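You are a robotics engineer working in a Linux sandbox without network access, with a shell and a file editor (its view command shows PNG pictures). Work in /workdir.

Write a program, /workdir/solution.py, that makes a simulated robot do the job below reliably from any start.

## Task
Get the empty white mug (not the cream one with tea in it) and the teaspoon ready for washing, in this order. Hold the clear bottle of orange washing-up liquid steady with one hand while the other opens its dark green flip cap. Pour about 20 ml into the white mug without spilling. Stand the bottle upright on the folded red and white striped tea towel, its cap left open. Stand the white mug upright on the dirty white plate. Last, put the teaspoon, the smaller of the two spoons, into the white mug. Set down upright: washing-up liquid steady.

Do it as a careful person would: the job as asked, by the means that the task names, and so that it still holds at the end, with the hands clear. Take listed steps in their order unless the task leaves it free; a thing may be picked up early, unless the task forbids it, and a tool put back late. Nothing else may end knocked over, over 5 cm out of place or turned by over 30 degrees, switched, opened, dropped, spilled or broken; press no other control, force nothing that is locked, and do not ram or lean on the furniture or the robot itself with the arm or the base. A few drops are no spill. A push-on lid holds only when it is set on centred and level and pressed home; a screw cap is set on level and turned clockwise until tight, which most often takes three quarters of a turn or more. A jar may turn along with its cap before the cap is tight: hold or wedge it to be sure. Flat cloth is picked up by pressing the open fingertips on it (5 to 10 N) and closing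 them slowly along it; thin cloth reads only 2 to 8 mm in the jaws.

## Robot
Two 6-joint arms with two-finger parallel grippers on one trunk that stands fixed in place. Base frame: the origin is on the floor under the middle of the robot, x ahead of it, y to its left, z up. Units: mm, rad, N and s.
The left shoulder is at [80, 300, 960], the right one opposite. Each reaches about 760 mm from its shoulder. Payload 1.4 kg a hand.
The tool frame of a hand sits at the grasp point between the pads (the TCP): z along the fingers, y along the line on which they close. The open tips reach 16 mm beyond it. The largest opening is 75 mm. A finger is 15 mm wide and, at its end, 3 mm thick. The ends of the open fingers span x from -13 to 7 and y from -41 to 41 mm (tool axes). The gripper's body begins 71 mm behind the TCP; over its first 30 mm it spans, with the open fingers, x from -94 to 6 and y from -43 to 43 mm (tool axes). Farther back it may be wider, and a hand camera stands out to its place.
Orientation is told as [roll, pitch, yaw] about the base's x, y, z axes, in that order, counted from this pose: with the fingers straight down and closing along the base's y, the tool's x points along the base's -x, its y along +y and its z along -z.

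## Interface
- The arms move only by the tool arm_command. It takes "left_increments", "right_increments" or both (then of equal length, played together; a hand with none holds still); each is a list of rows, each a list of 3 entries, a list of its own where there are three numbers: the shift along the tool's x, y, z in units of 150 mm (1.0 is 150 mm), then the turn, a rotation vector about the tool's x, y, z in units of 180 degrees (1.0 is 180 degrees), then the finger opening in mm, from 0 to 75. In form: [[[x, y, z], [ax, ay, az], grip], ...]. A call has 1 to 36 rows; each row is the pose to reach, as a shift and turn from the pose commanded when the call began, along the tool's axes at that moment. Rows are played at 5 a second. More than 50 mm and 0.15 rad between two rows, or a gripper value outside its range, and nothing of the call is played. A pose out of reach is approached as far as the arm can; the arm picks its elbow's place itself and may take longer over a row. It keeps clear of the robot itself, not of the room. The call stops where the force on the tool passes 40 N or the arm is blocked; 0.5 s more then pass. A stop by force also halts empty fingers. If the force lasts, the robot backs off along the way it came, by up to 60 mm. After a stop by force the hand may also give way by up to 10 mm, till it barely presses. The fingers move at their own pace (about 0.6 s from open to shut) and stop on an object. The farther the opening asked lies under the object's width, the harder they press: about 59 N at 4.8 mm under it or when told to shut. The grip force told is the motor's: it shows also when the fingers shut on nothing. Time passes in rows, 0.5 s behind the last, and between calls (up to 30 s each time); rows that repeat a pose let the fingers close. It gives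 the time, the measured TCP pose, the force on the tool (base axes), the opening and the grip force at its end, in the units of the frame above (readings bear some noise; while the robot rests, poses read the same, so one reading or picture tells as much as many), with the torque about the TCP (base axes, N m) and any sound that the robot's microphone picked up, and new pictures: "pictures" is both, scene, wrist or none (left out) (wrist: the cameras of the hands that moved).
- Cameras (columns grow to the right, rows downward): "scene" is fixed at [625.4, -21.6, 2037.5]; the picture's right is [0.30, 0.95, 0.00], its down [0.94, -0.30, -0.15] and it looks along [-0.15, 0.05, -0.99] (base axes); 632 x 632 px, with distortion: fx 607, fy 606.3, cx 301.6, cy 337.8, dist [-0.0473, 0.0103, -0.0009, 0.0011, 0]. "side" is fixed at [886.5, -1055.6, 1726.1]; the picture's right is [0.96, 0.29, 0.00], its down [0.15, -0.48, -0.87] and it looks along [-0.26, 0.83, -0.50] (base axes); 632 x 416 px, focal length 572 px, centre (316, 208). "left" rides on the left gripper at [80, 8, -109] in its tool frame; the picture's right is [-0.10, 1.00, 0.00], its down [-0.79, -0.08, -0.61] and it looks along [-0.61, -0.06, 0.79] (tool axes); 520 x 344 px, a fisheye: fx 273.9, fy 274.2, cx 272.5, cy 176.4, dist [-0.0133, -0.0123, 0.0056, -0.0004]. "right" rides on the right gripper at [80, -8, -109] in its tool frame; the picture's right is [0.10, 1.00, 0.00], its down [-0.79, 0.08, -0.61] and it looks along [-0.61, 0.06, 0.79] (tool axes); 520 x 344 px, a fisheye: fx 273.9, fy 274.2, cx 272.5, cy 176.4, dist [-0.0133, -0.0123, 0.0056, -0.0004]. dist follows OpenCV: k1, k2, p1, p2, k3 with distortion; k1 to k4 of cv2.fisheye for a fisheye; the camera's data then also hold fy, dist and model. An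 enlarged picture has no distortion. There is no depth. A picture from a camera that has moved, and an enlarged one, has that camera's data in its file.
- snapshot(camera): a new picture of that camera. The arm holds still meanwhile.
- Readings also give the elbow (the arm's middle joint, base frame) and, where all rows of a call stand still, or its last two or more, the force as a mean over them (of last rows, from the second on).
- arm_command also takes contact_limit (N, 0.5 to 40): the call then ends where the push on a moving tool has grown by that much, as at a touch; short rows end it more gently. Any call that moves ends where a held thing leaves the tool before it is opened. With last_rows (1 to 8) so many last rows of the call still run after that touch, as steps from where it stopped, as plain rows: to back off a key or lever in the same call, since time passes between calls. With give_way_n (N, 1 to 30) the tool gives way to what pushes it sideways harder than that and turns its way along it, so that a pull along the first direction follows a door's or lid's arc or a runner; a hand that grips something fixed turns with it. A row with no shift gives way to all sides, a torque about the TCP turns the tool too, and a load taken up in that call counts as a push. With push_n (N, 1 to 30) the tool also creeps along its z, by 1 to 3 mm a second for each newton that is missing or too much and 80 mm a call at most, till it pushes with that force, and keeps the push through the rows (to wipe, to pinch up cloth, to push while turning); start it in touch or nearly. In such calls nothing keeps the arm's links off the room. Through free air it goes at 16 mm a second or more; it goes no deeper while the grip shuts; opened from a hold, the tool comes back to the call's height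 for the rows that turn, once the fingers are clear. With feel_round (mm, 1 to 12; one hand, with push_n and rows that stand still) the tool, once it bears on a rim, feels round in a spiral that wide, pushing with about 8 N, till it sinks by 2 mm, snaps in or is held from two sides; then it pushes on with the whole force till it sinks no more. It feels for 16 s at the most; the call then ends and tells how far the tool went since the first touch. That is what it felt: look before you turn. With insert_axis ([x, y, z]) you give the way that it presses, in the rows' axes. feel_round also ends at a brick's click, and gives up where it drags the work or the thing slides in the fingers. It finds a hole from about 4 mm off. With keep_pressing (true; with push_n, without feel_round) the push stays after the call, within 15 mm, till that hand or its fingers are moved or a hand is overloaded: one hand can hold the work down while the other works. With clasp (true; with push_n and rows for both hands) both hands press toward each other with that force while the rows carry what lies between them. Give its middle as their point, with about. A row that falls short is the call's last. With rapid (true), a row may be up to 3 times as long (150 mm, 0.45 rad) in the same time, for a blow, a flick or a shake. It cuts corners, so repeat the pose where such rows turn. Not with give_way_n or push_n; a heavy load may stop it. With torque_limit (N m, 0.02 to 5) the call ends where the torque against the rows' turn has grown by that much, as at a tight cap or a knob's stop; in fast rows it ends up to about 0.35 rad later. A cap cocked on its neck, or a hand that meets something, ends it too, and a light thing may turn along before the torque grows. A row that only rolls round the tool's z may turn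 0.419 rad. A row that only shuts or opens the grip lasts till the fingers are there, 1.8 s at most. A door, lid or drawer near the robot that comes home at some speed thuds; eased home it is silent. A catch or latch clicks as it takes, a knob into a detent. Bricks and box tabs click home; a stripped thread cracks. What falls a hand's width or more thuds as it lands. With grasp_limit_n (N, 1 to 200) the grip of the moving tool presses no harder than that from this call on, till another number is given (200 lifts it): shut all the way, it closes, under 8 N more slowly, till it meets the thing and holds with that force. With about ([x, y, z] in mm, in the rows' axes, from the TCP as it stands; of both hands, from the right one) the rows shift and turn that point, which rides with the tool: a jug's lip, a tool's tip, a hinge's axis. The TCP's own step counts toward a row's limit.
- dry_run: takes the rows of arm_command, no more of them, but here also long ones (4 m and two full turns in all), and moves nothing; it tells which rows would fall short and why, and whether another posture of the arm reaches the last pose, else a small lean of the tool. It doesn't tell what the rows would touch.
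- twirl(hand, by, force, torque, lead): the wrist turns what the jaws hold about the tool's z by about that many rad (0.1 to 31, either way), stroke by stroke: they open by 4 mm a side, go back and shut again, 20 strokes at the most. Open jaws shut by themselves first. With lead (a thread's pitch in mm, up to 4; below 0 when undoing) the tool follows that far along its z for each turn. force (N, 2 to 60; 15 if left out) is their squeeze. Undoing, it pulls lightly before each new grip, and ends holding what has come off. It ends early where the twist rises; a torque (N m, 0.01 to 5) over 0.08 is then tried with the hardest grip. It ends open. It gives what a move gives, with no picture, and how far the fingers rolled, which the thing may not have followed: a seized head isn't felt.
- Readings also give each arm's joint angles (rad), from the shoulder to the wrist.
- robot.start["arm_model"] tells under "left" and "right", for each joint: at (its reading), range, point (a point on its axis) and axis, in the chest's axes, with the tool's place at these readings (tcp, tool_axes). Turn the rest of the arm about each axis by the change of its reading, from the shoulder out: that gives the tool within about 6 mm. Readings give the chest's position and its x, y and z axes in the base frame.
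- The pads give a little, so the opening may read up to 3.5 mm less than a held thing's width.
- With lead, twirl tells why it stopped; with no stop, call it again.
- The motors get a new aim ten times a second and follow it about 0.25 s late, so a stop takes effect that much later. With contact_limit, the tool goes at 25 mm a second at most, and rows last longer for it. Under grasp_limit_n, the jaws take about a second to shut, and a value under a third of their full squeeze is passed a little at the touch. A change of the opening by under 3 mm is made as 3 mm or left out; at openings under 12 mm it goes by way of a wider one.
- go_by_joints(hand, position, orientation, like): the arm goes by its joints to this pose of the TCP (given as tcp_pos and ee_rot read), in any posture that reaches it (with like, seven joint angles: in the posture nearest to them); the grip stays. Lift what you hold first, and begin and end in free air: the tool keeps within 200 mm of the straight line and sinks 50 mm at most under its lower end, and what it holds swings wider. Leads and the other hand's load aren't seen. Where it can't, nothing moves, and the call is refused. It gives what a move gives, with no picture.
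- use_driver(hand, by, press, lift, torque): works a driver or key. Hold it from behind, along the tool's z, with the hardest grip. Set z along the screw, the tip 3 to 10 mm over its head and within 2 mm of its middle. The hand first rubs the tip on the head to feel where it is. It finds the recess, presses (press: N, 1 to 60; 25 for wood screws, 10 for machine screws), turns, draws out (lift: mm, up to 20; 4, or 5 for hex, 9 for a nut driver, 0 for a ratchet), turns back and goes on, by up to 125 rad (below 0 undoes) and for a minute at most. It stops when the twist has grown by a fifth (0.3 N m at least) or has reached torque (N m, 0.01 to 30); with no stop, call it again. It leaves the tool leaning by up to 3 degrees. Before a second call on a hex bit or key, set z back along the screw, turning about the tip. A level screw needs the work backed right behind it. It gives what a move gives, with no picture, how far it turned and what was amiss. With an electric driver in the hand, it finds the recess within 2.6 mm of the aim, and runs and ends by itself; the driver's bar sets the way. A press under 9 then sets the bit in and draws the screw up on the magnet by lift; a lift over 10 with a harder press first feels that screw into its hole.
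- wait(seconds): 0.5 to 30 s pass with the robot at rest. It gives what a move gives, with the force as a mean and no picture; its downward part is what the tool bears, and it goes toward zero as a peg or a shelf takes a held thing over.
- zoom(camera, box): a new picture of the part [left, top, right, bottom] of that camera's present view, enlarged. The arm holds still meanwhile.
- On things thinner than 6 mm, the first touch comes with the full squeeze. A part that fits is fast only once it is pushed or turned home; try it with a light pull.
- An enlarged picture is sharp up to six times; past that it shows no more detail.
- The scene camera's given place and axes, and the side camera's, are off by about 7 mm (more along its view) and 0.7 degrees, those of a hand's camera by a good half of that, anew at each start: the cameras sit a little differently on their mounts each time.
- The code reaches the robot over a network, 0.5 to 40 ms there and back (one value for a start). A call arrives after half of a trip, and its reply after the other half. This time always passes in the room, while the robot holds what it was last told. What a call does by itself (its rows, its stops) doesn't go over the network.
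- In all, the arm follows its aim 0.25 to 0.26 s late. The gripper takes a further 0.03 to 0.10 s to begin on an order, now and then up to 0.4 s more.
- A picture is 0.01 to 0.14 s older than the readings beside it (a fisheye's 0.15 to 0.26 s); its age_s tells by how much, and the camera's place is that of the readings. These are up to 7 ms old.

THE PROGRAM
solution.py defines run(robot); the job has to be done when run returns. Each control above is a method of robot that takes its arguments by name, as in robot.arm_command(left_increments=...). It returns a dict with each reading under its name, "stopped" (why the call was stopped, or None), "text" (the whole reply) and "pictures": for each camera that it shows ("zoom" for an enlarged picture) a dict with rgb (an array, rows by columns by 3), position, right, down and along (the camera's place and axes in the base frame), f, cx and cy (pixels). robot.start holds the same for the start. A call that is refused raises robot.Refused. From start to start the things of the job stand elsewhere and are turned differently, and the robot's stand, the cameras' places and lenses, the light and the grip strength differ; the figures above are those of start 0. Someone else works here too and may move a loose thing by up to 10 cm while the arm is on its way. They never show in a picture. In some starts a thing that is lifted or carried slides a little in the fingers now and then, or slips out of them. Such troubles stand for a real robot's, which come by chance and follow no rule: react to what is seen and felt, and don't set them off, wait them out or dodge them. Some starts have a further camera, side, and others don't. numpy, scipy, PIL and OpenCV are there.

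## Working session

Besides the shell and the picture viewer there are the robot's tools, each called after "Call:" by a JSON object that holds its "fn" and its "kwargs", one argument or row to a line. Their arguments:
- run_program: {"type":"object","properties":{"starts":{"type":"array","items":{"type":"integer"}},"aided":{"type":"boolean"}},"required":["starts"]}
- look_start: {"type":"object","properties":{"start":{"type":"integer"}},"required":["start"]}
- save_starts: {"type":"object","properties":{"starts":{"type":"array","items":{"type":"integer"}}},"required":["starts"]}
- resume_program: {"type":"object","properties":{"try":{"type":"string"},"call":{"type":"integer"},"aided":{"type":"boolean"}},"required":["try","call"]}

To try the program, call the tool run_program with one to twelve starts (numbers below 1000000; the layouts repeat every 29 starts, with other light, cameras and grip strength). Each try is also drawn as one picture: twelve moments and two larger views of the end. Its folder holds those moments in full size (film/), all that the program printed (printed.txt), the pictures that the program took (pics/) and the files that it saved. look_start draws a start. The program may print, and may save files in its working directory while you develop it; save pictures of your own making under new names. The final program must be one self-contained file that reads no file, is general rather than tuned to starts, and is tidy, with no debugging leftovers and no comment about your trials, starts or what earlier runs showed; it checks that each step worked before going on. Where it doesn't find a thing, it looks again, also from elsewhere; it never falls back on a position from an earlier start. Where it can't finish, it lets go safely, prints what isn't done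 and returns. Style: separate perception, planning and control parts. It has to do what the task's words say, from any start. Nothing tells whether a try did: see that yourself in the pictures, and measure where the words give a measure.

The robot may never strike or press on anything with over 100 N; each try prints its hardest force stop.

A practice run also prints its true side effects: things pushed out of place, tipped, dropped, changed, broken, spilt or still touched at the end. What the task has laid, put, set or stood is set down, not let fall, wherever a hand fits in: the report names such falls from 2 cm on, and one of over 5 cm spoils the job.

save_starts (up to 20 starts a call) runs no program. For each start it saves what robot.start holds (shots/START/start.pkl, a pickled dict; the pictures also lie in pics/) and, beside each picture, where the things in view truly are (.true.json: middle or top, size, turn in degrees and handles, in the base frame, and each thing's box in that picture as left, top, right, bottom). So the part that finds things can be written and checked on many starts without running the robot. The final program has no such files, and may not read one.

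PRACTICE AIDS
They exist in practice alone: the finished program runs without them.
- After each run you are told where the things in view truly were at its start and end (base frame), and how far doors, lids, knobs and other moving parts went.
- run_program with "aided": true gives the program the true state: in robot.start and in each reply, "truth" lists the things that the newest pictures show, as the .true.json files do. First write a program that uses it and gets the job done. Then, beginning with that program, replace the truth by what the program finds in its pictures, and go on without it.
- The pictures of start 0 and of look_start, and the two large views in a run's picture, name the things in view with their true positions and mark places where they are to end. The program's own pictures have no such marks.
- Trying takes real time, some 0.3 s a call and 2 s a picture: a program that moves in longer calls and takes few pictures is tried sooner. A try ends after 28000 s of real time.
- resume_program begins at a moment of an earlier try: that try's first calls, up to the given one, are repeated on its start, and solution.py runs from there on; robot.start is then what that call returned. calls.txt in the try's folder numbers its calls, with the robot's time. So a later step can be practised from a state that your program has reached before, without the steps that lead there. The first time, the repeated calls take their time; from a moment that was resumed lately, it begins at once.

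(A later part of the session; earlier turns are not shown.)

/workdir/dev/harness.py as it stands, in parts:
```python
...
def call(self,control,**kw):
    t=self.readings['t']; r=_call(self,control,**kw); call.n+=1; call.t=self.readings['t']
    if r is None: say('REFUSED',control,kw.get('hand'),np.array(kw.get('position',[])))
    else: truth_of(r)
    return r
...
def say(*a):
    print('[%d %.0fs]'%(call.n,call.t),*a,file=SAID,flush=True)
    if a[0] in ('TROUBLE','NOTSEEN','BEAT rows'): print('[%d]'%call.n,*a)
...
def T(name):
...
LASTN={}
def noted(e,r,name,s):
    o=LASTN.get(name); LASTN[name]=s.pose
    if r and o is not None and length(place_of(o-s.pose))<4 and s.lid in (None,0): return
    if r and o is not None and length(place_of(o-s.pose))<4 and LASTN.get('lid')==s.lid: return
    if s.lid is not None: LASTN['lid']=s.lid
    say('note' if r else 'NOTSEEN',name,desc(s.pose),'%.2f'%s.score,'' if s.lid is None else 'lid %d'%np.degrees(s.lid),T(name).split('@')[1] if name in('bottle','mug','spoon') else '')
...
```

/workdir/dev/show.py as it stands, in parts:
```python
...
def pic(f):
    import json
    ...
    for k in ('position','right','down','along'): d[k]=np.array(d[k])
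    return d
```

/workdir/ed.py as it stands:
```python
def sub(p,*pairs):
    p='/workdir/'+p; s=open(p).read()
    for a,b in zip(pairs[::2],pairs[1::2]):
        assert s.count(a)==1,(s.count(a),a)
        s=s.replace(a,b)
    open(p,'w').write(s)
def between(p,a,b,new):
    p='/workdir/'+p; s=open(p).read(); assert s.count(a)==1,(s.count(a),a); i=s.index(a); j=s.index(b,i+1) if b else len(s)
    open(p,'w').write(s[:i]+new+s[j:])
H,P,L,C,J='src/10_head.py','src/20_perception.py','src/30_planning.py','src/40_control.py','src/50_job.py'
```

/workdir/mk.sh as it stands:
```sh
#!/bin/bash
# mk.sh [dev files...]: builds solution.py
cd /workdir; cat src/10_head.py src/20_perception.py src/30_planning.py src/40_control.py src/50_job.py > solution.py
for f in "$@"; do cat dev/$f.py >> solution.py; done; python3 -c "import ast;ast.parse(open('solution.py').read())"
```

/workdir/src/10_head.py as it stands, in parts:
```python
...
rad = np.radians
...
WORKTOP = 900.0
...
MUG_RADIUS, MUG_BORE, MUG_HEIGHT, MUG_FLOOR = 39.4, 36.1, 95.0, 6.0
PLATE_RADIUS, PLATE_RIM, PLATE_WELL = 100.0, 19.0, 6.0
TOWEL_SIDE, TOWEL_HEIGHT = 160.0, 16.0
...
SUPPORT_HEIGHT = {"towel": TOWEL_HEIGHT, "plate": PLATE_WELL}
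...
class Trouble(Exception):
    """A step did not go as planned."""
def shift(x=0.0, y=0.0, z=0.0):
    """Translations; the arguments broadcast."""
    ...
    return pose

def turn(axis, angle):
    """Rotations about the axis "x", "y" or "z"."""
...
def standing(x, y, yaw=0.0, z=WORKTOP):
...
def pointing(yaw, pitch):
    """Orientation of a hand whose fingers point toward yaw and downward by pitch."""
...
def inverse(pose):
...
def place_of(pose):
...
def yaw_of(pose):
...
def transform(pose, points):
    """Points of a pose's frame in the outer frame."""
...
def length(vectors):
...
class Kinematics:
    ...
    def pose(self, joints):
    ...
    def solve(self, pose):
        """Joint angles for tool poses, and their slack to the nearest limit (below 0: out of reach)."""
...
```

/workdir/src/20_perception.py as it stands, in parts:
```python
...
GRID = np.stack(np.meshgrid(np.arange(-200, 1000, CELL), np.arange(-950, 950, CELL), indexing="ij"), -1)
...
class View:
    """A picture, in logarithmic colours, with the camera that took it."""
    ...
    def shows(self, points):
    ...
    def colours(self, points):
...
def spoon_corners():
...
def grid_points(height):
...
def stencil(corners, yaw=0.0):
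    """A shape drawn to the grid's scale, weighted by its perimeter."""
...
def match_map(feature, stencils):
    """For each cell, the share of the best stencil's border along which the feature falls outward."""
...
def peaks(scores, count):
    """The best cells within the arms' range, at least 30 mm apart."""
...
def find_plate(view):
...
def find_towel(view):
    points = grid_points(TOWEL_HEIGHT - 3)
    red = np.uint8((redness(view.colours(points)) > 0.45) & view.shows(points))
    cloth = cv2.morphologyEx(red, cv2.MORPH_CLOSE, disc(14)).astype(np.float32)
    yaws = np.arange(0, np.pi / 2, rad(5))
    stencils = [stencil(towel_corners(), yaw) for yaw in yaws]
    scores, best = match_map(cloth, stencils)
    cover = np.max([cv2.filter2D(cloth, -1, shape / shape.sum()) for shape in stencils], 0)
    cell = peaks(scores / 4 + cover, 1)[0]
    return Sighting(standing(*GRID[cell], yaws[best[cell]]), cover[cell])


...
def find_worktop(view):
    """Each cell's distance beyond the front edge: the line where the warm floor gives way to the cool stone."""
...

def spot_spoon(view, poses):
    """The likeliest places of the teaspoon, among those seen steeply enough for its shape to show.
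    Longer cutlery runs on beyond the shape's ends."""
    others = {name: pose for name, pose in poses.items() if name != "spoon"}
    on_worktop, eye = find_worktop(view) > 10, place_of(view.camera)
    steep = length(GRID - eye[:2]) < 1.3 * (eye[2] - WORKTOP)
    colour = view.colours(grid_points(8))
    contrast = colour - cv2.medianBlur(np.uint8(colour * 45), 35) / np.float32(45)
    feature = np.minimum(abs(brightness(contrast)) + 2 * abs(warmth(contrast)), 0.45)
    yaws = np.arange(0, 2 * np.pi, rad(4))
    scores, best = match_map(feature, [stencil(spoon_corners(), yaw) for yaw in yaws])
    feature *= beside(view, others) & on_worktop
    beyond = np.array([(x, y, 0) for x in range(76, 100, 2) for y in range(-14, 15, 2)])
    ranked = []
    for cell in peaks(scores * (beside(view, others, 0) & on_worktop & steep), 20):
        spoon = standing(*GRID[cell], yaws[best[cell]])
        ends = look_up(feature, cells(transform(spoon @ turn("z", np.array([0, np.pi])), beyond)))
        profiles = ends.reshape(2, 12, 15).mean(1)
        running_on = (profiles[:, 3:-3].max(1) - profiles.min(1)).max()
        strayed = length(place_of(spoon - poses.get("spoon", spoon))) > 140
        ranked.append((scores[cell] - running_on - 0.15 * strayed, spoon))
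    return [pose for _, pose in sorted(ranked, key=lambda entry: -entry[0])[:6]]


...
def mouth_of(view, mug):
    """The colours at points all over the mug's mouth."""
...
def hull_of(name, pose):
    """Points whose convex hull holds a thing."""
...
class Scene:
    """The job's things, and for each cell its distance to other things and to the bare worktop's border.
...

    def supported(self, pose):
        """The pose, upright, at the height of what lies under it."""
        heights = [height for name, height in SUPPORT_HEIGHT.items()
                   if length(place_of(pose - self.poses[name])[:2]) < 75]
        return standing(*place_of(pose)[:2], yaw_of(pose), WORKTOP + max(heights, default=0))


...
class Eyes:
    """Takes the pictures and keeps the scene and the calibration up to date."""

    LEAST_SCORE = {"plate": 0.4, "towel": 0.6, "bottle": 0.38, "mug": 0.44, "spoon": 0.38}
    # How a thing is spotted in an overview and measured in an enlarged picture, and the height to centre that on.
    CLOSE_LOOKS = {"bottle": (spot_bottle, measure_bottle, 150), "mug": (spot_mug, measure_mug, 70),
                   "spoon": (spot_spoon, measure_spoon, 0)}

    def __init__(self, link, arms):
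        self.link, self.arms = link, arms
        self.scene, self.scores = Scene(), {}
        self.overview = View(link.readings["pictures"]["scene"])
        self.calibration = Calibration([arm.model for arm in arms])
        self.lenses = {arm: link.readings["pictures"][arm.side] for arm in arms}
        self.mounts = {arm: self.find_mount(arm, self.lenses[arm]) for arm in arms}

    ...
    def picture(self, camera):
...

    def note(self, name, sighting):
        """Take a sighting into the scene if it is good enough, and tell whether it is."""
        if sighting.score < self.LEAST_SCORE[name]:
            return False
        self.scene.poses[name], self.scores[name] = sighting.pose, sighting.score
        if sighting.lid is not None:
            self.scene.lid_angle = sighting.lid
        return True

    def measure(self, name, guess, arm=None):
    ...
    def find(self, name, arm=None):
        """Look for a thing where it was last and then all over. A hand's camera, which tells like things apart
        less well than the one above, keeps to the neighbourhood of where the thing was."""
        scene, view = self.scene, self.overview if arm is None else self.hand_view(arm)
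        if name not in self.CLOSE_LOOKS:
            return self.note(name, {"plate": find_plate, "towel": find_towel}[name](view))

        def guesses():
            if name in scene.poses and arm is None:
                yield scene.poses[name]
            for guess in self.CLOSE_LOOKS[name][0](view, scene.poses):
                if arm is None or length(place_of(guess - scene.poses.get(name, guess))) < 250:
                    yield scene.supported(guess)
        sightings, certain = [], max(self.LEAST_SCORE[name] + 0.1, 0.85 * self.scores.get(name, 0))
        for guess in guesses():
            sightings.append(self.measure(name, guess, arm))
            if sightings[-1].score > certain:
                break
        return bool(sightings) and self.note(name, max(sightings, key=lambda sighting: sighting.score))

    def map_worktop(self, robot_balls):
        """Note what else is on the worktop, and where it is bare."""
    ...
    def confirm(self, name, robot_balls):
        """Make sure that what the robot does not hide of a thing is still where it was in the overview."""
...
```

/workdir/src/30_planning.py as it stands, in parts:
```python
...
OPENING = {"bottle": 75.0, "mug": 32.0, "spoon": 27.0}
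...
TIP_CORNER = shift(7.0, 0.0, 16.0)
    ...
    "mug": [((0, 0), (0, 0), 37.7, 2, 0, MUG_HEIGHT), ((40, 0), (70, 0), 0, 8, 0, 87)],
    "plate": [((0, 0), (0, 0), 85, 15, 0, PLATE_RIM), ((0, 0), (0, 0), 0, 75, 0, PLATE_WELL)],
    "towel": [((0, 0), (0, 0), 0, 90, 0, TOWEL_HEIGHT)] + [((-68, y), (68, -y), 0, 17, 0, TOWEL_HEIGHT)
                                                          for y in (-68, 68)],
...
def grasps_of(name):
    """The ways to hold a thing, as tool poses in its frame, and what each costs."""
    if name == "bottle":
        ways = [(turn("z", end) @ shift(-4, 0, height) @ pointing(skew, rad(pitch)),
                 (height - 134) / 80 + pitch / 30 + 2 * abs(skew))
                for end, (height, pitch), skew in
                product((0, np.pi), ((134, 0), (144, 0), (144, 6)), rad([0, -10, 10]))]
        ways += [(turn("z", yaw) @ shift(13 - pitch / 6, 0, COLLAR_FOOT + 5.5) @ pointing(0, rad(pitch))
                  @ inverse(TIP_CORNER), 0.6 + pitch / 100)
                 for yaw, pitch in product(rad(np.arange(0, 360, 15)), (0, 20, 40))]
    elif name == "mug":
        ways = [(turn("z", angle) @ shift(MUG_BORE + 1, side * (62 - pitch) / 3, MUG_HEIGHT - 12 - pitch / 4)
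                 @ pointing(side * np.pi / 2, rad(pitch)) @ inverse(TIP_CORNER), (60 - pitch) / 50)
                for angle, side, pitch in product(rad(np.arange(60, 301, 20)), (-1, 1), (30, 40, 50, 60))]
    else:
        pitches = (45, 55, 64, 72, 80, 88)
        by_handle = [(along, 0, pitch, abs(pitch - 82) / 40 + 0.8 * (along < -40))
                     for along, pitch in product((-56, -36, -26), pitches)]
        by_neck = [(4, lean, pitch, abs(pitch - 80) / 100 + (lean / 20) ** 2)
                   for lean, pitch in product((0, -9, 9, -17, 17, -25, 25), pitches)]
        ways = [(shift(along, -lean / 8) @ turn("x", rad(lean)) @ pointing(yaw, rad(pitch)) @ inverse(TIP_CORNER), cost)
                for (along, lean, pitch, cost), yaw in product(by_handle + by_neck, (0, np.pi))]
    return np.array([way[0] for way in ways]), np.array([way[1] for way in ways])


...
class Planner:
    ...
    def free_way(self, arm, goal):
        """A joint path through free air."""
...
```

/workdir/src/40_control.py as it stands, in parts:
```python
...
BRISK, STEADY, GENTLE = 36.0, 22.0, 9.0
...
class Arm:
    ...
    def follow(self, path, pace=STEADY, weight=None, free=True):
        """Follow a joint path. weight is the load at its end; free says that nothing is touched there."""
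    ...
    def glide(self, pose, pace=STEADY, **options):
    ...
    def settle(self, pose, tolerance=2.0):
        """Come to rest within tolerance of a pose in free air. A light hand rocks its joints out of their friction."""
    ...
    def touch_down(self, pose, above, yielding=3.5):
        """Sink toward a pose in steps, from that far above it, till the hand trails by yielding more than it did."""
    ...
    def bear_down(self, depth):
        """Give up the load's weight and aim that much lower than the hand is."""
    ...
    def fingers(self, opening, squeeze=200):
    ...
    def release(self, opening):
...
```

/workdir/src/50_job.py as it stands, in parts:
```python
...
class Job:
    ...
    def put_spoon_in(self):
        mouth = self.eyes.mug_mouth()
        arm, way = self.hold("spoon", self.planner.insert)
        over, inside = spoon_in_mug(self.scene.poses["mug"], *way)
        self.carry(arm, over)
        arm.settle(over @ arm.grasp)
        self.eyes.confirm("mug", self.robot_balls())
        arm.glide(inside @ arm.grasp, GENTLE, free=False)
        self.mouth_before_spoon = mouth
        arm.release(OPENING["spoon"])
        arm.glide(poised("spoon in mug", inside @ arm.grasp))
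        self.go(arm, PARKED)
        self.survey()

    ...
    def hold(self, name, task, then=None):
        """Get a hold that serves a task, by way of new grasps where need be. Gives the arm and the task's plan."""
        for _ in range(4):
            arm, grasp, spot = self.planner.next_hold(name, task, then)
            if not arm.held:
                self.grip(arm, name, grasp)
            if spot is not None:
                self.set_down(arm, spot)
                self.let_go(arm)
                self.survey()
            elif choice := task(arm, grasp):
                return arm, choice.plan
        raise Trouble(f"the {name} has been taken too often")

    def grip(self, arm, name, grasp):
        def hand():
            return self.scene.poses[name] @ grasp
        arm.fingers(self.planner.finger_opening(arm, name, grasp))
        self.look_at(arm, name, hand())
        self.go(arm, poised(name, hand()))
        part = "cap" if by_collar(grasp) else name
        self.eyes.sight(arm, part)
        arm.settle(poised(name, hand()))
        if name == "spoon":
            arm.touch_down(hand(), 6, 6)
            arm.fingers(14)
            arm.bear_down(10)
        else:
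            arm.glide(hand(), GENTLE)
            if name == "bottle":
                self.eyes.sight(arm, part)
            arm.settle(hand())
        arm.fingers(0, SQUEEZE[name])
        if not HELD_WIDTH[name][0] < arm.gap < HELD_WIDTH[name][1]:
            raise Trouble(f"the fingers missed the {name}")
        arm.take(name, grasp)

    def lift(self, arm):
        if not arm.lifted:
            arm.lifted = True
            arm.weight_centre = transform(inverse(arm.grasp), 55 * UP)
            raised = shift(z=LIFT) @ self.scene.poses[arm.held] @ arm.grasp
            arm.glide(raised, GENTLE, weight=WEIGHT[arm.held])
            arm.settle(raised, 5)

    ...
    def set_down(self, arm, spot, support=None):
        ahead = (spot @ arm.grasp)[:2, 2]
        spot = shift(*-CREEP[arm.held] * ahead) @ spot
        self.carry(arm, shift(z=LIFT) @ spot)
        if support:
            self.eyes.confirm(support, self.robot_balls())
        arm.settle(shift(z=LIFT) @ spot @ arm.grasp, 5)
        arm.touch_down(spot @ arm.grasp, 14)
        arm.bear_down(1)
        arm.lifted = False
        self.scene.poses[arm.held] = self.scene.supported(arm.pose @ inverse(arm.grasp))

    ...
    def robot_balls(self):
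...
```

View /workdir/view/a.png

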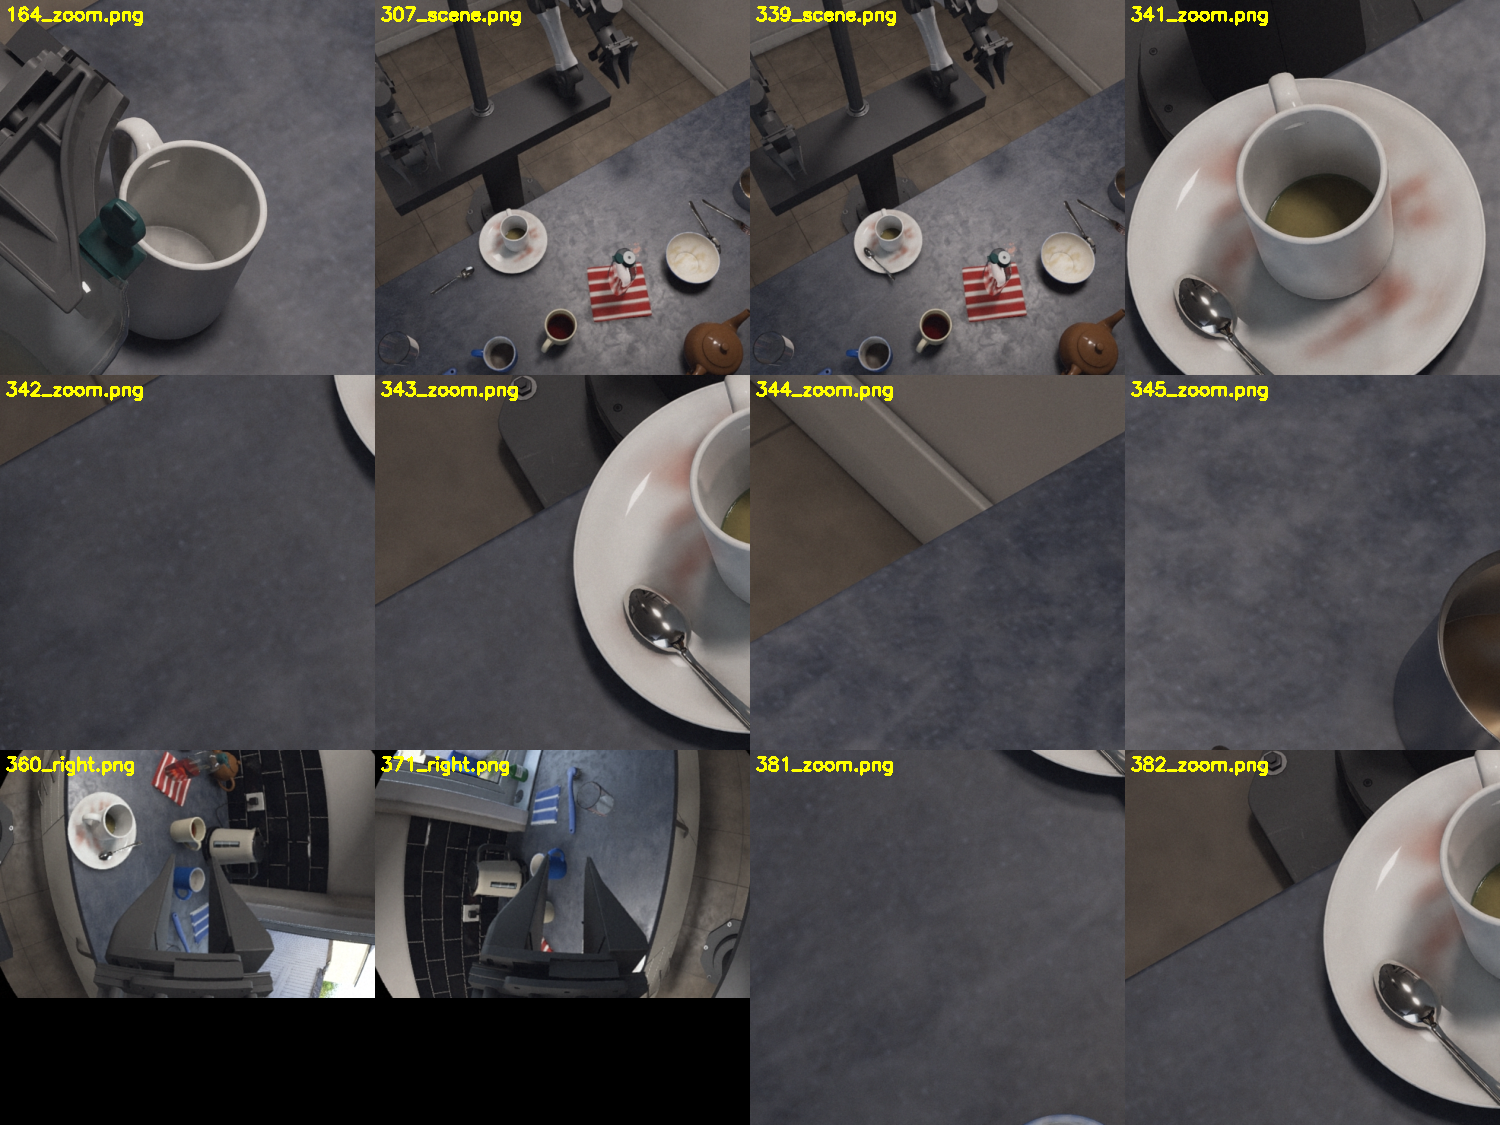

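```bash
cd /workdir; export PYTHONPATH=$PYTHONPATH:.:dev; cp -r src /tmp/src_061; cat > /tmp/e1.py <<'EOF'
from ed import *
sub(H,'PLATE_RADIUS, PLATE_RIM, PLATE_WELL = 100.0, 19.0, 6.0','PLATE_RADIUS, PLATE_RIM, PLATE_WELL, WELL_RADIUS = 100.0, 19.0, 6.0, 62.0')
sub(P,'''def spot_spoon(view, poses):
''','''def spoon_shapes(feature):
    """For each cell, how well the teaspoon's shape fits a feature there, and at which yaw."""
    yaws = np.arange(0, 2 * np.pi, rad(4))
    scores, best = match_map(feature, [stencil(spoon_corners(), yaw) for yaw in yaws])
    return scores, yaws[best]


def spot_fallen_spoon(view, earlier):
    """Where something like the teaspoon has come or gone since an earlier picture, whatever it lies on."""
    change = view.colours(grid_points(14)) - earlier.colours(grid_points(14))
    scores, yaws = spoon_shapes(abs(change - np.median(change, (0, 1))).max(-1).clip(0.1, 0.45))
    on_worktop = (find_worktop(view) > -20) & view.shows(grid_points(0))
    return [standing(*GRID[cell], yaws[cell]) for cell in peaks(scores * on_worktop, 3)]


def spot_spoon(view, poses):
''','''    yaws = np.arange(0, 2 * np.pi, rad(4))
    scores, best = match_map(feature, [stencil(spoon_corners(), yaw) for yaw in yaws])
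    feature *=''','''    scores, yaws = spoon_shapes(feature)
    feature *=''','standing(*GRID[cell], yaws[best[cell]])\n        ends','standing(*GRID[cell], yaws[cell])\n        ends',
'''    def supported(self, pose):
        """The pose, upright, at the height of what lies under it."""
        heights = [height for name, height in SUPPORT_HEIGHT.items()
                   if length(place_of(pose - self.poses[name])[:2]) < 75]
        return standing(*place_of(pose)[:2], yaw_of(pose), WORKTOP + max(heights, default=0))
''','''    def ground(self, points):
        """How high the plate or the towel rises from the worktop under these points."""
        on_plate, on_towel = (transform(inverse(self.poses[name]), points)[..., :2] for name in ("plate", "towel"))
        return np.maximum(np.interp(length(on_plate), [WELL_RADIUS, PLATE_RADIUS], [PLATE_WELL, PLATE_RIM], right=0),
                          TOWEL_HEIGHT * (abs(on_towel).max(-1) < TOWEL_SIDE / 2))

    def supported(self, name, pose):
        """How a thing rests at this place: upright on what is under it, or, the spoon, tipped till it lies lowest."""
        level = standing(*place_of(pose)[:2], yaw_of(pose))
        if name != "spoon":
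            heights = [height for support, height in SUPPORT_HEIGHT.items()
                       if length(place_of(pose - self.poses[support])[:2]) < 75]
            return level @ shift(z=max(heights, default=0))
        along, slopes = np.linspace(-70, 70, 57), np.linspace(-0.4, 0.4, 41)
        underside = np.interp(along, [-70, -45, 10, 45, 70], [0, 2, 11, 0, 8])
        heights = (self.ground(place_of(level @ shift(along))) - underside - np.outer(slopes, along - 8)).max(-1)
        return level @ shift(8, 0, heights.min()) @ turn("y", -slopes[heights.argmin()]) @ shift(-8)
''','''    LEAST_SCORE = {"plate": 0.4, "towel": 0.6, "bottle": 0.38, "mug": 0.44, "spoon": 0.38}
''','''    LEAST_SCORE = {"plate": 0.4, "towel": 0.6, "bottle": 0.38, "mug": 0.44, "spoon": 0.38}
    LEAST_SCORE_FROM_HAND = {**LEAST_SCORE, "spoon": 0.54}
''','''        self.scene, self.scores = Scene(), {}
''','''        self.scene, self.scores, self.found_in = Scene(), {}, {}
''','''    def note(self, name, sighting):
        """Take a sighting into the scene if it is good enough, and tell whether it is."""
        if sighting.score < self.LEAST_SCORE[name]:
            return False
        self.scene.poses[name], self.scores[name] = sighting.pose, sighting.score
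''','''    def note(self, name, sighting, arm):
        """Take a sighting into the scene if it is good enough, and tell whether it is."""
        if sighting.score < (self.LEAST_SCORE if arm is None else self.LEAST_SCORE_FROM_HAND)[name]:
            return False
        self.scene.poses[name], self.scores[name], self.found_in[name] = sighting.pose, sighting.score, self.overview
''','''find_towel}[name](view))''','''find_towel}[name](view), arm)''',
'''                yield scene.poses[name]
            for guess in self.CLOSE_LOOKS[name][0](view, scene.poses):
                if arm is None or length(place_of(guess - scene.poses.get(name, guess))) < 250:
                    yield scene.supported(guess)
''','''                yield scene.poses[name]
                if name == "spoon":
                    yield from spot_fallen_spoon(view, self.found_in[name])
            for guess in self.CLOSE_LOOKS[name][0](view, scene.poses):
                if arm is None or length(place_of(guess - scene.poses.get(name, guess))) < 250:
                    yield guess
''','''self.measure(name, guess, arm))''','''self.measure(name, scene.supported(name, guess), arm))''',
'''key=lambda sighting: sighting.score))

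    def map_worktop''','''key=lambda sighting: sighting.score), arm)

    def map_worktop''')
sub(L,'''    "plate": [((0, 0), (0, 0), 85, 15, 0, PLATE_RIM), ((0, 0), (0, 0), 0, 75, 0, PLATE_WELL)],
''','''    "plate": [((0, 0), (0, 0), *part) for part in ((94, 6, 0, PLATE_RIM), (82, 6, 0, 14), (70, 6, 0, 10),
                                                   (0, 64, 0, PLATE_WELL))],
''','''        by_handle = [(along, 0, pitch, abs(pitch - 82) / 40 + 0.8 * (along < -40))
                     for along, pitch in product((-56, -36, -26), pitches)]
        by_neck = [(4, lean, pitch, abs(pitch - 80) / 100 + (lean / 20) ** 2)
                   for lean, pitch in product((0, -9, 9, -17, 17, -25, 25), pitches)]
        ways = [(shift(along, -lean / 8) @ turn("x", rad(lean)) @ pointing(yaw, rad(pitch)) @ inverse(TIP_CORNER), cost)
                for (along, lean, pitch, cost), yaw in product(by_handle + by_neck, (0, np.pi))]
''','''        by_handle = [((along, 0, 0), 0, pitch, abs(pitch - 82) / 40 + 0.8 * (along < -40))
                     for along, pitch in product((-56, -36, -26), pitches)]
        by_neck = [((4, -lean / 8, height), lean, pitch, abs(pitch - 80) / 100 + (lean / 20) ** 2 + height / 8)
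                   for lean, pitch, height in product((0, -9, 9, -17, 17, -25, 25), pitches, (0, 5))]
        ways = [(shift(*tips) @ turn("x", rad(lean)) @ pointing(yaw, rad(pitch)) @ inverse(TIP_CORNER), cost)
                for (tips, lean, pitch, cost), yaw in product(by_handle + by_neck, (0, np.pi))]
''')
sub(J,'''            arm.touch_down(hand(), 6, 6)
            arm.fingers(14)
            arm.bear_down(10)
        else:''','''            grasp = self.reach_for_spoon(arm, grasp)
        else:''','''    def lift(self, arm):
''','''    def reach_for_spoon(self, arm, grasp):
        """Bring the fingertips down on what is under the spoon, and give the grasp that comes of it.
        They press on the bare worktop, but only touch the plate, which would tip."""
        spoon = self.scene.poses["spoon"]
        if self.scene.ground(hull_of("spoon", spoon)).any():
            arm.touch_down(spoon @ grasp, 11)
            arm.bear_down(1)
            return inverse(spoon) @ arm.pose
        arm.touch_down(spoon @ grasp, 6, 6)
        arm.fingers(14)
        arm.bear_down(10)
        return grasp

    def lift(self, arm):
''','elif choice := task(arm, grasp):','elif choice := task(arm, arm.grasp):',
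'self.scene.supported(arm.pose @ inverse(arm.grasp))','self.scene.supported(arm.held, arm.pose @ inverse(arm.grasp))',
'''        self.carry(arm, over)
        arm.settle(over @ arm.grasp)
        self.eyes.confirm("mug", self.robot_balls())
        arm.glide(inside @ arm.grasp, GENTLE, free=False)
        self.mouth_before_spoon = mouth
        arm.release(OPENING["spoon"])
''','''        try:
            self.carry(arm, over)
            arm.settle(over @ arm.grasp)
            self.eyes.confirm("mug", self.robot_balls())
            arm.glide(inside @ arm.grasp, GENTLE, free=False)
            arm.release(OPENING["spoon"])
        finally:
            self.mouth_before_spoon = mouth if arm.slipped or not arm.held else None
''')
sub('dev/harness.py','def noted(e,r,name,s):','def noted(e,r,name,s,arm):')
EOF
python3 /tmp/e1.py; awk 'length>120' src/*.py
cat > dev/drop.py <<'EOF'

# ---- practice: let the spoon fall near the mug and see whether it is recovered
ROUNDS=30; DROPS=[5]; DR=np.random.default_rng(int(time.time()))
_und=Job.undone
Job.undone=lambda self:[s for s in _und(self) if 'mug on' in s[0] or 'teaspoon' in s[0]]
_carry=Job.carry
def carry(self,arm,goal):
    if arm.held!='spoon' or goal[2,2]>.9 or DROPS[0]<=0: return _carry(self,arm,goal)
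    DROPS[0]-=1; self.lift(arm); arm.follow(self.planner.free_way(arm,arm.model.solve(goal@arm.grasp)[0])[:1].repeat(2,0))
    path=self.planner.free_way(arm,arm.model.solve(goal@arm.grasp)[0])
    d=length(place_of(arm.model.pose(path)@inverse(arm.grasp)-self.scene.poses['mug'])[:,:2]); want=DR.uniform(55,105)
    n=np.flatnonzero(d>want); n=n[-1] if len(n) else len(path)//2
    arm.follow(path[:n+2],BRISK); arm.slipped=True; arm.fingers(14); self.link.call('wait',seconds=1); say('DROP at',int(d[n]),'z',int(arm.pose[2,3]))
    self.eyes.picture('scene'); raise Trouble('the spoon was let fall')
Job.carry=carry
_search=Job.search; LOST=[0]
def search(self,name):
    try: _search(self,name)
    except Trouble:
        say('LOST',T('spoon'),T('plate')); raise SystemExit
    if name=='spoon':
        p=self.scene.poses['spoon']; t=TRUTH['spoon']; off=place_of(self.scene.poses['plate'])[:2]-TRUTH['plate']['centre'][:2]
        say('SPOON r',int(length(np.subtract(t['centre'],TRUTH['plate']['centre'])[:2])),'err',transform(p,[0,0,7])-[*off,0]-t['centre'],'pitch %d'%np.degrees(np.arcsin(p[2,0])),'tilt',t.get('tilt'),'yaw',int(np.degrees(yaw_of(p))),t.get('yaw'),'%.2f'%self.eyes.scores['spoon'],T('plate'))
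Job.search=search
EOF
./mk.sh harness drop; cat > /tmp/t.py <<'EOF'
exec(open('dev/t_s6.py').read().split("ims=[]")[0])
a,b=View(pic('061_start52/pics/307_scene')),View(pic('061_start52/pics/339_scene'))
sc=Scene(); sc.poses.update(plate=find_plate(b).pose,towel=find_towel(b).pose)
for g in spot_fallen_spoon(b,a):
    s=sc.supported('spoon',g); print(place_of(s),np.degrees(yaw_of(s)),np.degrees(np.arcsin(s[2,0])))
m=standing(487,-156,rad(165),906); c=mouth_of(View(pic('061_start52/pics/341_zoom')),m)-mouth_of(View(pic('061_start52/pics/311_zoom')),m); print(np.mean(abs(c-np.median(c,0)).max(-1)>.3))
EOF
python3 /tmp/t.py
```

```text
[ 533.96 -226.01  912.16] -167.99999999999997 -5.729577951308234
[ 498. -372.  900.] 92.0 0.0
[ 498.01 -284.16  908.99] -87.99999999999999 -11.459155902616464
0.0
```

```bash
cd /workdir; ls; cat mk.sh; wc -l src/*.py dev/drop.py dev/harness.py; cat dev/drop.py
```

```text
dev
ed.py
mk.sh
pics
pics.py
runs
scenes
sheet.py
shots
solution.py
src
start0
view
#!/bin/bash
# mk.sh [dev files...]: builds solution.py
cd /workdir; cat src/10_head.py src/20_perception.py src/30_planning.py src/40_control.py src/50_job.py > solution.py
for f in "$@"; do cat dev/$f.py >> solution.py; done; python3 -c "import ast;ast.parse(open('solution.py').read())"
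   185 src/10_head.py
   786 src/20_perception.py
   428 src/30_planning.py
   232 src/40_control.py
   325 src/50_job.py
    24 dev/drop.py
   119 dev/harness.py
  2099 total

# ---- practice: let the spoon fall near the mug and see whether it is recovered
ROUNDS=30; DROPS=[5]; DR=np.random.default_rng(int(time.time()))
_und=Job.undone
Job.undone=lambda self:[s for s in _und(self) if 'mug on' in s[0] or 'teaspoon' in s[0]]
_carry=Job.carry
def carry(self,arm,goal):
    if arm.held!='spoon' or goal[2,2]>.9 or DROPS[0]<=0: return _carry(self,arm,goal)
    DROPS[0]-=1; self.lift(arm); arm.follow(self.planner.free_way(arm,arm.model.solve(goal@arm.grasp)[0])[:1].repeat(2,0))
    path=self.planner.free_way(arm,arm.model.solve(goal@arm.grasp)[0])
    d=length(place_of(arm.model.pose(path)@inverse(arm.grasp)-self.scene.poses['mug'])[:,:2]); want=DR.uniform(55,105)
    n=np.flatnonzero(d>want); n=n[-1] if len(n) else len(path)//2
    arm.follow(path[:n+2],BRISK); arm.slipped=True; arm.fingers(14); self.link.call('wait',seconds=1); say('DROP at',int(d[n]),'z',int(arm.pose[2,3]))
    self.eyes.picture('scene'); raise Trouble('the spoon was let fall')
Job.carry=carry
_search=Job.search; LOST=[0]
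def search(self,name):
    try: _search(self,name)
    except Trouble:
        say('LOST',T('spoon'),T('plate')); raise SystemExit
    if name=='spoon':
        p=self.scene.poses['spoon']; t=TRUTH['spoon']; off=place_of(self.scene.poses['plate'])[:2]-TRUTH['plate']['centre'][:2]
        say('SPOON r',int(length(np.subtract(t['centre'],TRUTH['plate']['centre'])[:2])),'err',transform(p,[0,0,7])-[*off,0]-t['centre'],'pitch %d'%np.degrees(np.arcsin(p[2,0])),'tilt',t.get('tilt'),'yaw',int(np.degrees(yaw_of(p))),t.get('yaw'),'%.2f'%self.eyes.scores['spoon'],T('plate'))
Job.search=search
```

```bash
cd /workdir; cat src/50_job.py
```

```text
# ======================================================================================
# The job
# ======================================================================================

ROUNDS = 12
WEIGHT = {"bottle": 2.9, "mug": 2.6, "spoon": 0.0}
HELD_WIDTH = {"bottle": (26, 52), "mug": (1.0, 12), "spoon": (1.0, 13)}
# How far a thing creeps on ahead of the hand as the soft wrist gives way over it.
CREEP = {"bottle": 1.0, "mug": 10.0, "spoon": 0.0}
SQUEEZE = {"bottle": 200, "mug": 200, "spoon": 14}
LID_WIDTH = (24, 30.2)
LID_AJAR, LID_OPEN, LID_OPEN_TO_POUR = rad(40), rad(70), rad(105)
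DOSE, FLOW = 20.0, 8.5
READY_TILT, POURING_TILT = rad(72), rad(108)
# Joint angles at which a hand's camera looks down on its half of the worktop from high up.
LOOKOUTS = np.array([[-0.2, -0.1, 1.0, 1.4, 1.0, 1.6], [0.2, -0.1, 1.1, 1.4, 2.3, -1.5]])


class Job:
    def __init__(self, robot):
        self.link = Link(robot)
        self.arms = self.link.arms
        self.eyes = Eyes(self.link, self.arms)
        self.scene = self.eyes.scene
        self.planner = Planner(self.scene, self.arms)
        self.pours, self.mouth_before_spoon = 0, None

    def run(self):
        for arm in self.arms:
            with suppress(Trouble):
                arm.glide(shift(-30, 0, 125) @ arm.pose, BRISK)
                arm.follow(np.linspace(arm.joints, PARKED, 30), BRISK)
        for _ in range(ROUNDS):
            try:
                self.clear_hands()
                self.survey()
                if self.undone():
                    self.calibrate()
                for _ in range(8):
                    if not self.undone():
                        return
                    self.undone()[0][1]()
            except Trouble as trouble:
                print(f"Looking again, as {trouble}.")
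                self.planner.unrest += 0.15
        self.give_up()

    def give_up(self):
        try:
            self.clear_hands()
        except Trouble as trouble:
            print(f"The hands could not be cleared, as {trouble}.")
        print("Not done:", "; ".join(step for step, _ in self.undone()))

    def undone(self):
        scene = self.scene
        poured = self.pours > 1 or self.pours == 1 and scene.liquid_in_mug is not False
        steps = [("open the cap", scene.lid_angle > (LID_OPEN if poured else LID_OPEN_TO_POUR), self.open_cap),
                 ("pour into the mug", poured, self.pour),
                 ("stand the bottle on the towel", self.stands("bottle", "towel", 62),
                  lambda: self.stand("bottle", "towel")),
                 ("stand the mug on the plate", self.stands("mug", "plate", 22), lambda: self.stand("mug", "plate")),
                 ("put the teaspoon into the mug", scene.spoon_in_mug, self.put_spoon_in)]
        return [(step, action) for step, done, action in steps if not done]

    def stands(self, name, support, tolerance):
        return ({name, support} <= set(self.scene.poses) and self.holder(name) is None
                and self.scene.distance(name, support) < tolerance)

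    def holder(self, name):
        return next((arm for arm in self.arms if arm.held == name), None)

    # --- The steps

    def open_cap(self):
        planner = self.planner
        holder, (station, yaw) = self.hold("bottle", planner.opening, then=planner.pour)
        if not np.allclose(station, self.scene.poses["bottle"]):
            self.set_down(holder, station)
        for _ in range(2):
            self.flip_lid(planner.other(holder), yaw)
            self.eyes.look_at_lid()
            if self.scene.lid_angle > LID_OPEN_TO_POUR:
                return
        raise Trouble("the cap has not opened")

    def flip_lid(self, arm, yaw):
        """Pinch the lid and lift it off its seat, and then sweep it over with one finger."""
        def move(name):
            return lid_moves(self.scene.poses["bottle"], yaw)[LID_MOVES.index(name)]
        arm.fingers(LID_OPENING)
        self.look_at(arm, "bottle", move("poised"))
        self.go(arm, move("poised"))
        self.eyes.sight(arm, "cap")
        arm.settle(move("poised"))
        if self.scene.lid_angle < LID_AJAR:
            arm.glide(move("pinch"), GENTLE)
            self.eyes.sight(arm, "cap")
            self.pinch_lid(arm, move("pinch"))
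            bottle = self.scene.poses["bottle"]
            arc = hinged(np.linspace(0, LID_LIFT - self.scene.lid_angle / 2, 12))
            with suppress(Stopped):
                arm.trace(bottle @ arc @ inverse(bottle) @ arm.pose, GENTLE, free=False)
            arm.fingers(LID_OPENING)
        arm.glide(move("behind"), GENTLE)
        arm.glide(move("swept"), GENTLE, free=False)
        arm.glide(move("withdrawn"))
        self.scene.lid_angle = LID_OPEN
        self.go(arm, PARKED)

    @staticmethod
    def pinch_lid(arm, hand):
        """Shut the fingers on the lid. Too low they meet the wider collar, and too high nothing."""
        for _ in range(5):
            arm.settle(hand, 1.2)
            arm.fingers(0)
            if LID_WIDTH[0] < arm.gap < LID_WIDTH[1]:
                return
            hand = shift(z=2 if arm.gap > LID_WIDTH[0] else -3) @ hand
            arm.fingers(LID_OPENING)
        raise Trouble("the fingers missed the lid")

    def pour(self):
        arm, spot = self.hold("bottle", self.planner.pour, then=self.planner.standing_on("bottle", "towel"))
        beside = inverse(self.scene.poses["mug"]) @ spot

        def hands(tilts):
            return pouring(self.scene.poses["mug"] @ beside, np.asarray(tilts)) @ arm.grasp
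        self.carry(arm, pouring(spot, np.zeros(1))[0])
        self.eyes.confirm("mug", self.robot_balls())
        try:
            arm.trace(hands(np.linspace(0, rad(58), 20)))
            self.eyes.watch_pouring(arm)
            arm.settle(hands([READY_TILT])[0], 4)
            ramp = np.linspace(READY_TILT, POURING_TILT, 4)
            tilts = [*ramp[1:], *[POURING_TILT] * (round(5 * DOSE / FLOW) - 3), *ramp[-2:0:-1]]
            self.pours, self.scene.liquid_in_mug = self.pours + 1, None
            with suppress(Stopped):
                arm.beat(hands([*tilts, *np.linspace(READY_TILT, 0, 16)]))
        finally:
            tilt = np.arccos(min((arm.pose @ inverse(arm.grasp))[2, 2], 1.0))
            arm.trace(hands(np.linspace(min(tilt, READY_TILT), 0, 25)))
        self.eyes.look_for_liquid(self.robot_balls())

    def stand(self, name, support):
        arm, spot = self.hold(name, self.planner.standing_on(name, support))
        self.set_down(arm, spot, support)
        self.let_go(arm)
        self.survey()

    def put_spoon_in(self):
        mouth = self.eyes.mug_mouth()
        arm, way = self.hold("spoon", self.planner.insert)
        over, inside = spoon_in_mug(self.scene.poses["mug"], *way)
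        try:
            self.carry(arm, over)
            arm.settle(over @ arm.grasp)
            self.eyes.confirm("mug", self.robot_balls())
            arm.glide(inside @ arm.grasp, GENTLE, free=False)
            arm.release(OPENING["spoon"])
        finally:
            self.mouth_before_spoon = mouth if arm.slipped or not arm.held else None
        arm.glide(poised("spoon in mug", inside @ arm.grasp))
        self.go(arm, PARKED)
        self.survey()

    # --- Handling things

    def hold(self, name, task, then=None):
        """Get a hold that serves a task, by way of new grasps where need be. Gives the arm and the task's plan."""
        for _ in range(4):
            arm, grasp, spot = self.planner.next_hold(name, task, then)
            if not arm.held:
                self.grip(arm, name, grasp)
            if spot is not None:
                self.set_down(arm, spot)
                self.let_go(arm)
                self.survey()
            elif choice := task(arm, arm.grasp):
                return arm, choice.plan
        raise Trouble(f"the {name} has been taken too often")

    def grip(self, arm, name, grasp):
        def hand():
            return self.scene.poses[name] @ grasp
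        arm.fingers(self.planner.finger_opening(arm, name, grasp))
        self.look_at(arm, name, hand())
        self.go(arm, poised(name, hand()))
        part = "cap" if by_collar(grasp) else name
        self.eyes.sight(arm, part)
        arm.settle(poised(name, hand()))
        if name == "spoon":
            grasp = self.reach_for_spoon(arm, grasp)
        else:
            arm.glide(hand(), GENTLE)
            if name == "bottle":
                self.eyes.sight(arm, part)
            arm.settle(hand())
        arm.fingers(0, SQUEEZE[name])
        if not HELD_WIDTH[name][0] < arm.gap < HELD_WIDTH[name][1]:
            raise Trouble(f"the fingers missed the {name}")
        arm.take(name, grasp)

    def reach_for_spoon(self, arm, grasp):
        """Bring the fingertips down on what is under the spoon, and give the grasp that comes of it.
        They press on the bare worktop, but only touch the plate, which would tip."""
        spoon = self.scene.poses["spoon"]
        if self.scene.ground(hull_of("spoon", spoon)).any():
            arm.touch_down(spoon @ grasp, 11)
            arm.bear_down(1)
            return inverse(spoon) @ arm.pose
        arm.touch_down(spoon @ grasp, 6, 6)
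        arm.fingers(14)
        arm.bear_down(10)
        return grasp

    def lift(self, arm):
        if not arm.lifted:
            arm.lifted = True
            arm.weight_centre = transform(inverse(arm.grasp), 55 * UP)
            raised = shift(z=LIFT) @ self.scene.poses[arm.held] @ arm.grasp
            arm.glide(raised, GENTLE, weight=WEIGHT[arm.held])
            arm.settle(raised, 5)

    def carry(self, arm, goal):
        self.lift(arm)
        start = arm.pose @ inverse(arm.grasp)
        if arm.held == "spoon" and min(start[2, 2], goal[2, 2]) < 0.9:
            self.go(arm, goal @ arm.grasp)
        else:
            arm.follow(self.planner.carrying_way(arm, start, goal), BRISK if arm.laden else STEADY)
        self.scene.poses[arm.held] = goal

    def set_down(self, arm, spot, support=None):
        ahead = (spot @ arm.grasp)[:2, 2]
        spot = shift(*-CREEP[arm.held] * ahead) @ spot
        self.carry(arm, shift(z=LIFT) @ spot)
        if support:
            self.eyes.confirm(support, self.robot_balls())
        arm.settle(shift(z=LIFT) @ spot @ arm.grasp, 5)
        arm.touch_down(spot @ arm.grasp, 14)
        arm.bear_down(1)
        arm.lifted = False
        self.scene.poses[arm.held] = self.scene.supported(arm.held, arm.pose @ inverse(arm.grasp))

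    def let_go(self, arm):
        arm.release(OPENING[arm.held])
        self.withdraw(arm)

    def withdraw(self, arm):
        arm.glide(self.planner.retreat(arm), GENTLE)
        self.go(arm, PARKED)

    def clear_hands(self):
        """Put down what is held and park both arms, an empty one first."""
        for arm in sorted(self.arms, key=lambda arm: arm.held is not None):
            if arm.held:
                if arm.lifted and not arm.slipped:
                    self.set_down(arm, self.planner.rest(arm))
                elif arm.lifted and arm.gap > 20:
                    arm.touch_down(shift(z=-50) @ arm.pose, 50)
                    arm.bear_down(1)
                self.let_go(arm)
            elif length(arm.joints - PARKED) > 0.2:
                arm.fingers(arm.opening or 40 + 35 * (arm.gap > 15))
                self.withdraw(arm)

    # --- Moving and looking

    def go(self, arm, goal):
        """Move through free air to joint angles or to a hand pose."""
        arm.follow(self.planner.free_way(arm, goal if goal.ndim == 1 else arm.model.solve(goal)[0]), BRISK)

    def robot_balls(self):
        return np.vstack([arm_balls(arm.model, arm.joints, arm.gap, (arm.held, arm.grasp) if arm.held else None)
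                          for arm in self.arms])

    def survey(self):
        """Find the things, with both arms parked, and see what is in the mug."""
        self.eyes.renew_overview()
        for name in ("plate", "towel", "bottle", "mug"):
            self.search(name)
        if self.mouth_before_spoon is not None:
            self.eyes.look_for_spoon_in_mug(self.mouth_before_spoon)
            self.mouth_before_spoon = None
        if self.scene.spoon_in_mug:
            self.scene.poses["spoon"] = spoon_in_mug(self.scene.poses["mug"], *np.zeros(4))[1]
        else:
            self.eyes.look_for_liquid(self.robot_balls())
            self.search("spoon")
        self.eyes.map_worktop(self.robot_balls())

    def search(self, name):
        """Look for a thing from above, and else from the hands' lookouts, high over the worktop."""
        if self.eyes.find(name):
            return
        for arm, lookout in product(self.arms, LOOKOUTS):
            arm.follow(np.linspace(arm.joints, lookout, 30), BRISK)
            found = self.eyes.find(name, arm)
            arm.follow(np.linspace(arm.joints, PARKED, 30), BRISK)
            if found:
                self.eyes.find(name)
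                return
        raise Trouble(f"the {name} is not to be seen")

    def look_at(self, arm, name, then):
        viewpoint = self.planner.viewpoint(arm, name, then)
        if not viewpoint:
            raise Trouble(f"the {arm.side} hand finds no place to look at the {name} from")
        self.go(arm, viewpoint.plan)
        self.eyes.sight(arm, name)

    def calibrate(self):
        """Bring each arm into agreement with the scene camera, by a look at the plate or the mug."""
        self.eyes.forget_calibration()
        poses = self.scene.poses
        for arm in self.arms:
            nearest = min(("plate", "mug"), key=lambda name: length(place_of(poses[name]) - arm.model.origin))
            if self.planner.viewpoint(arm, nearest, arm.pose):
                self.look_at(arm, nearest, arm.pose)
                self.go(arm, PARKED)


def run(robot):
    Job(robot).run()
```

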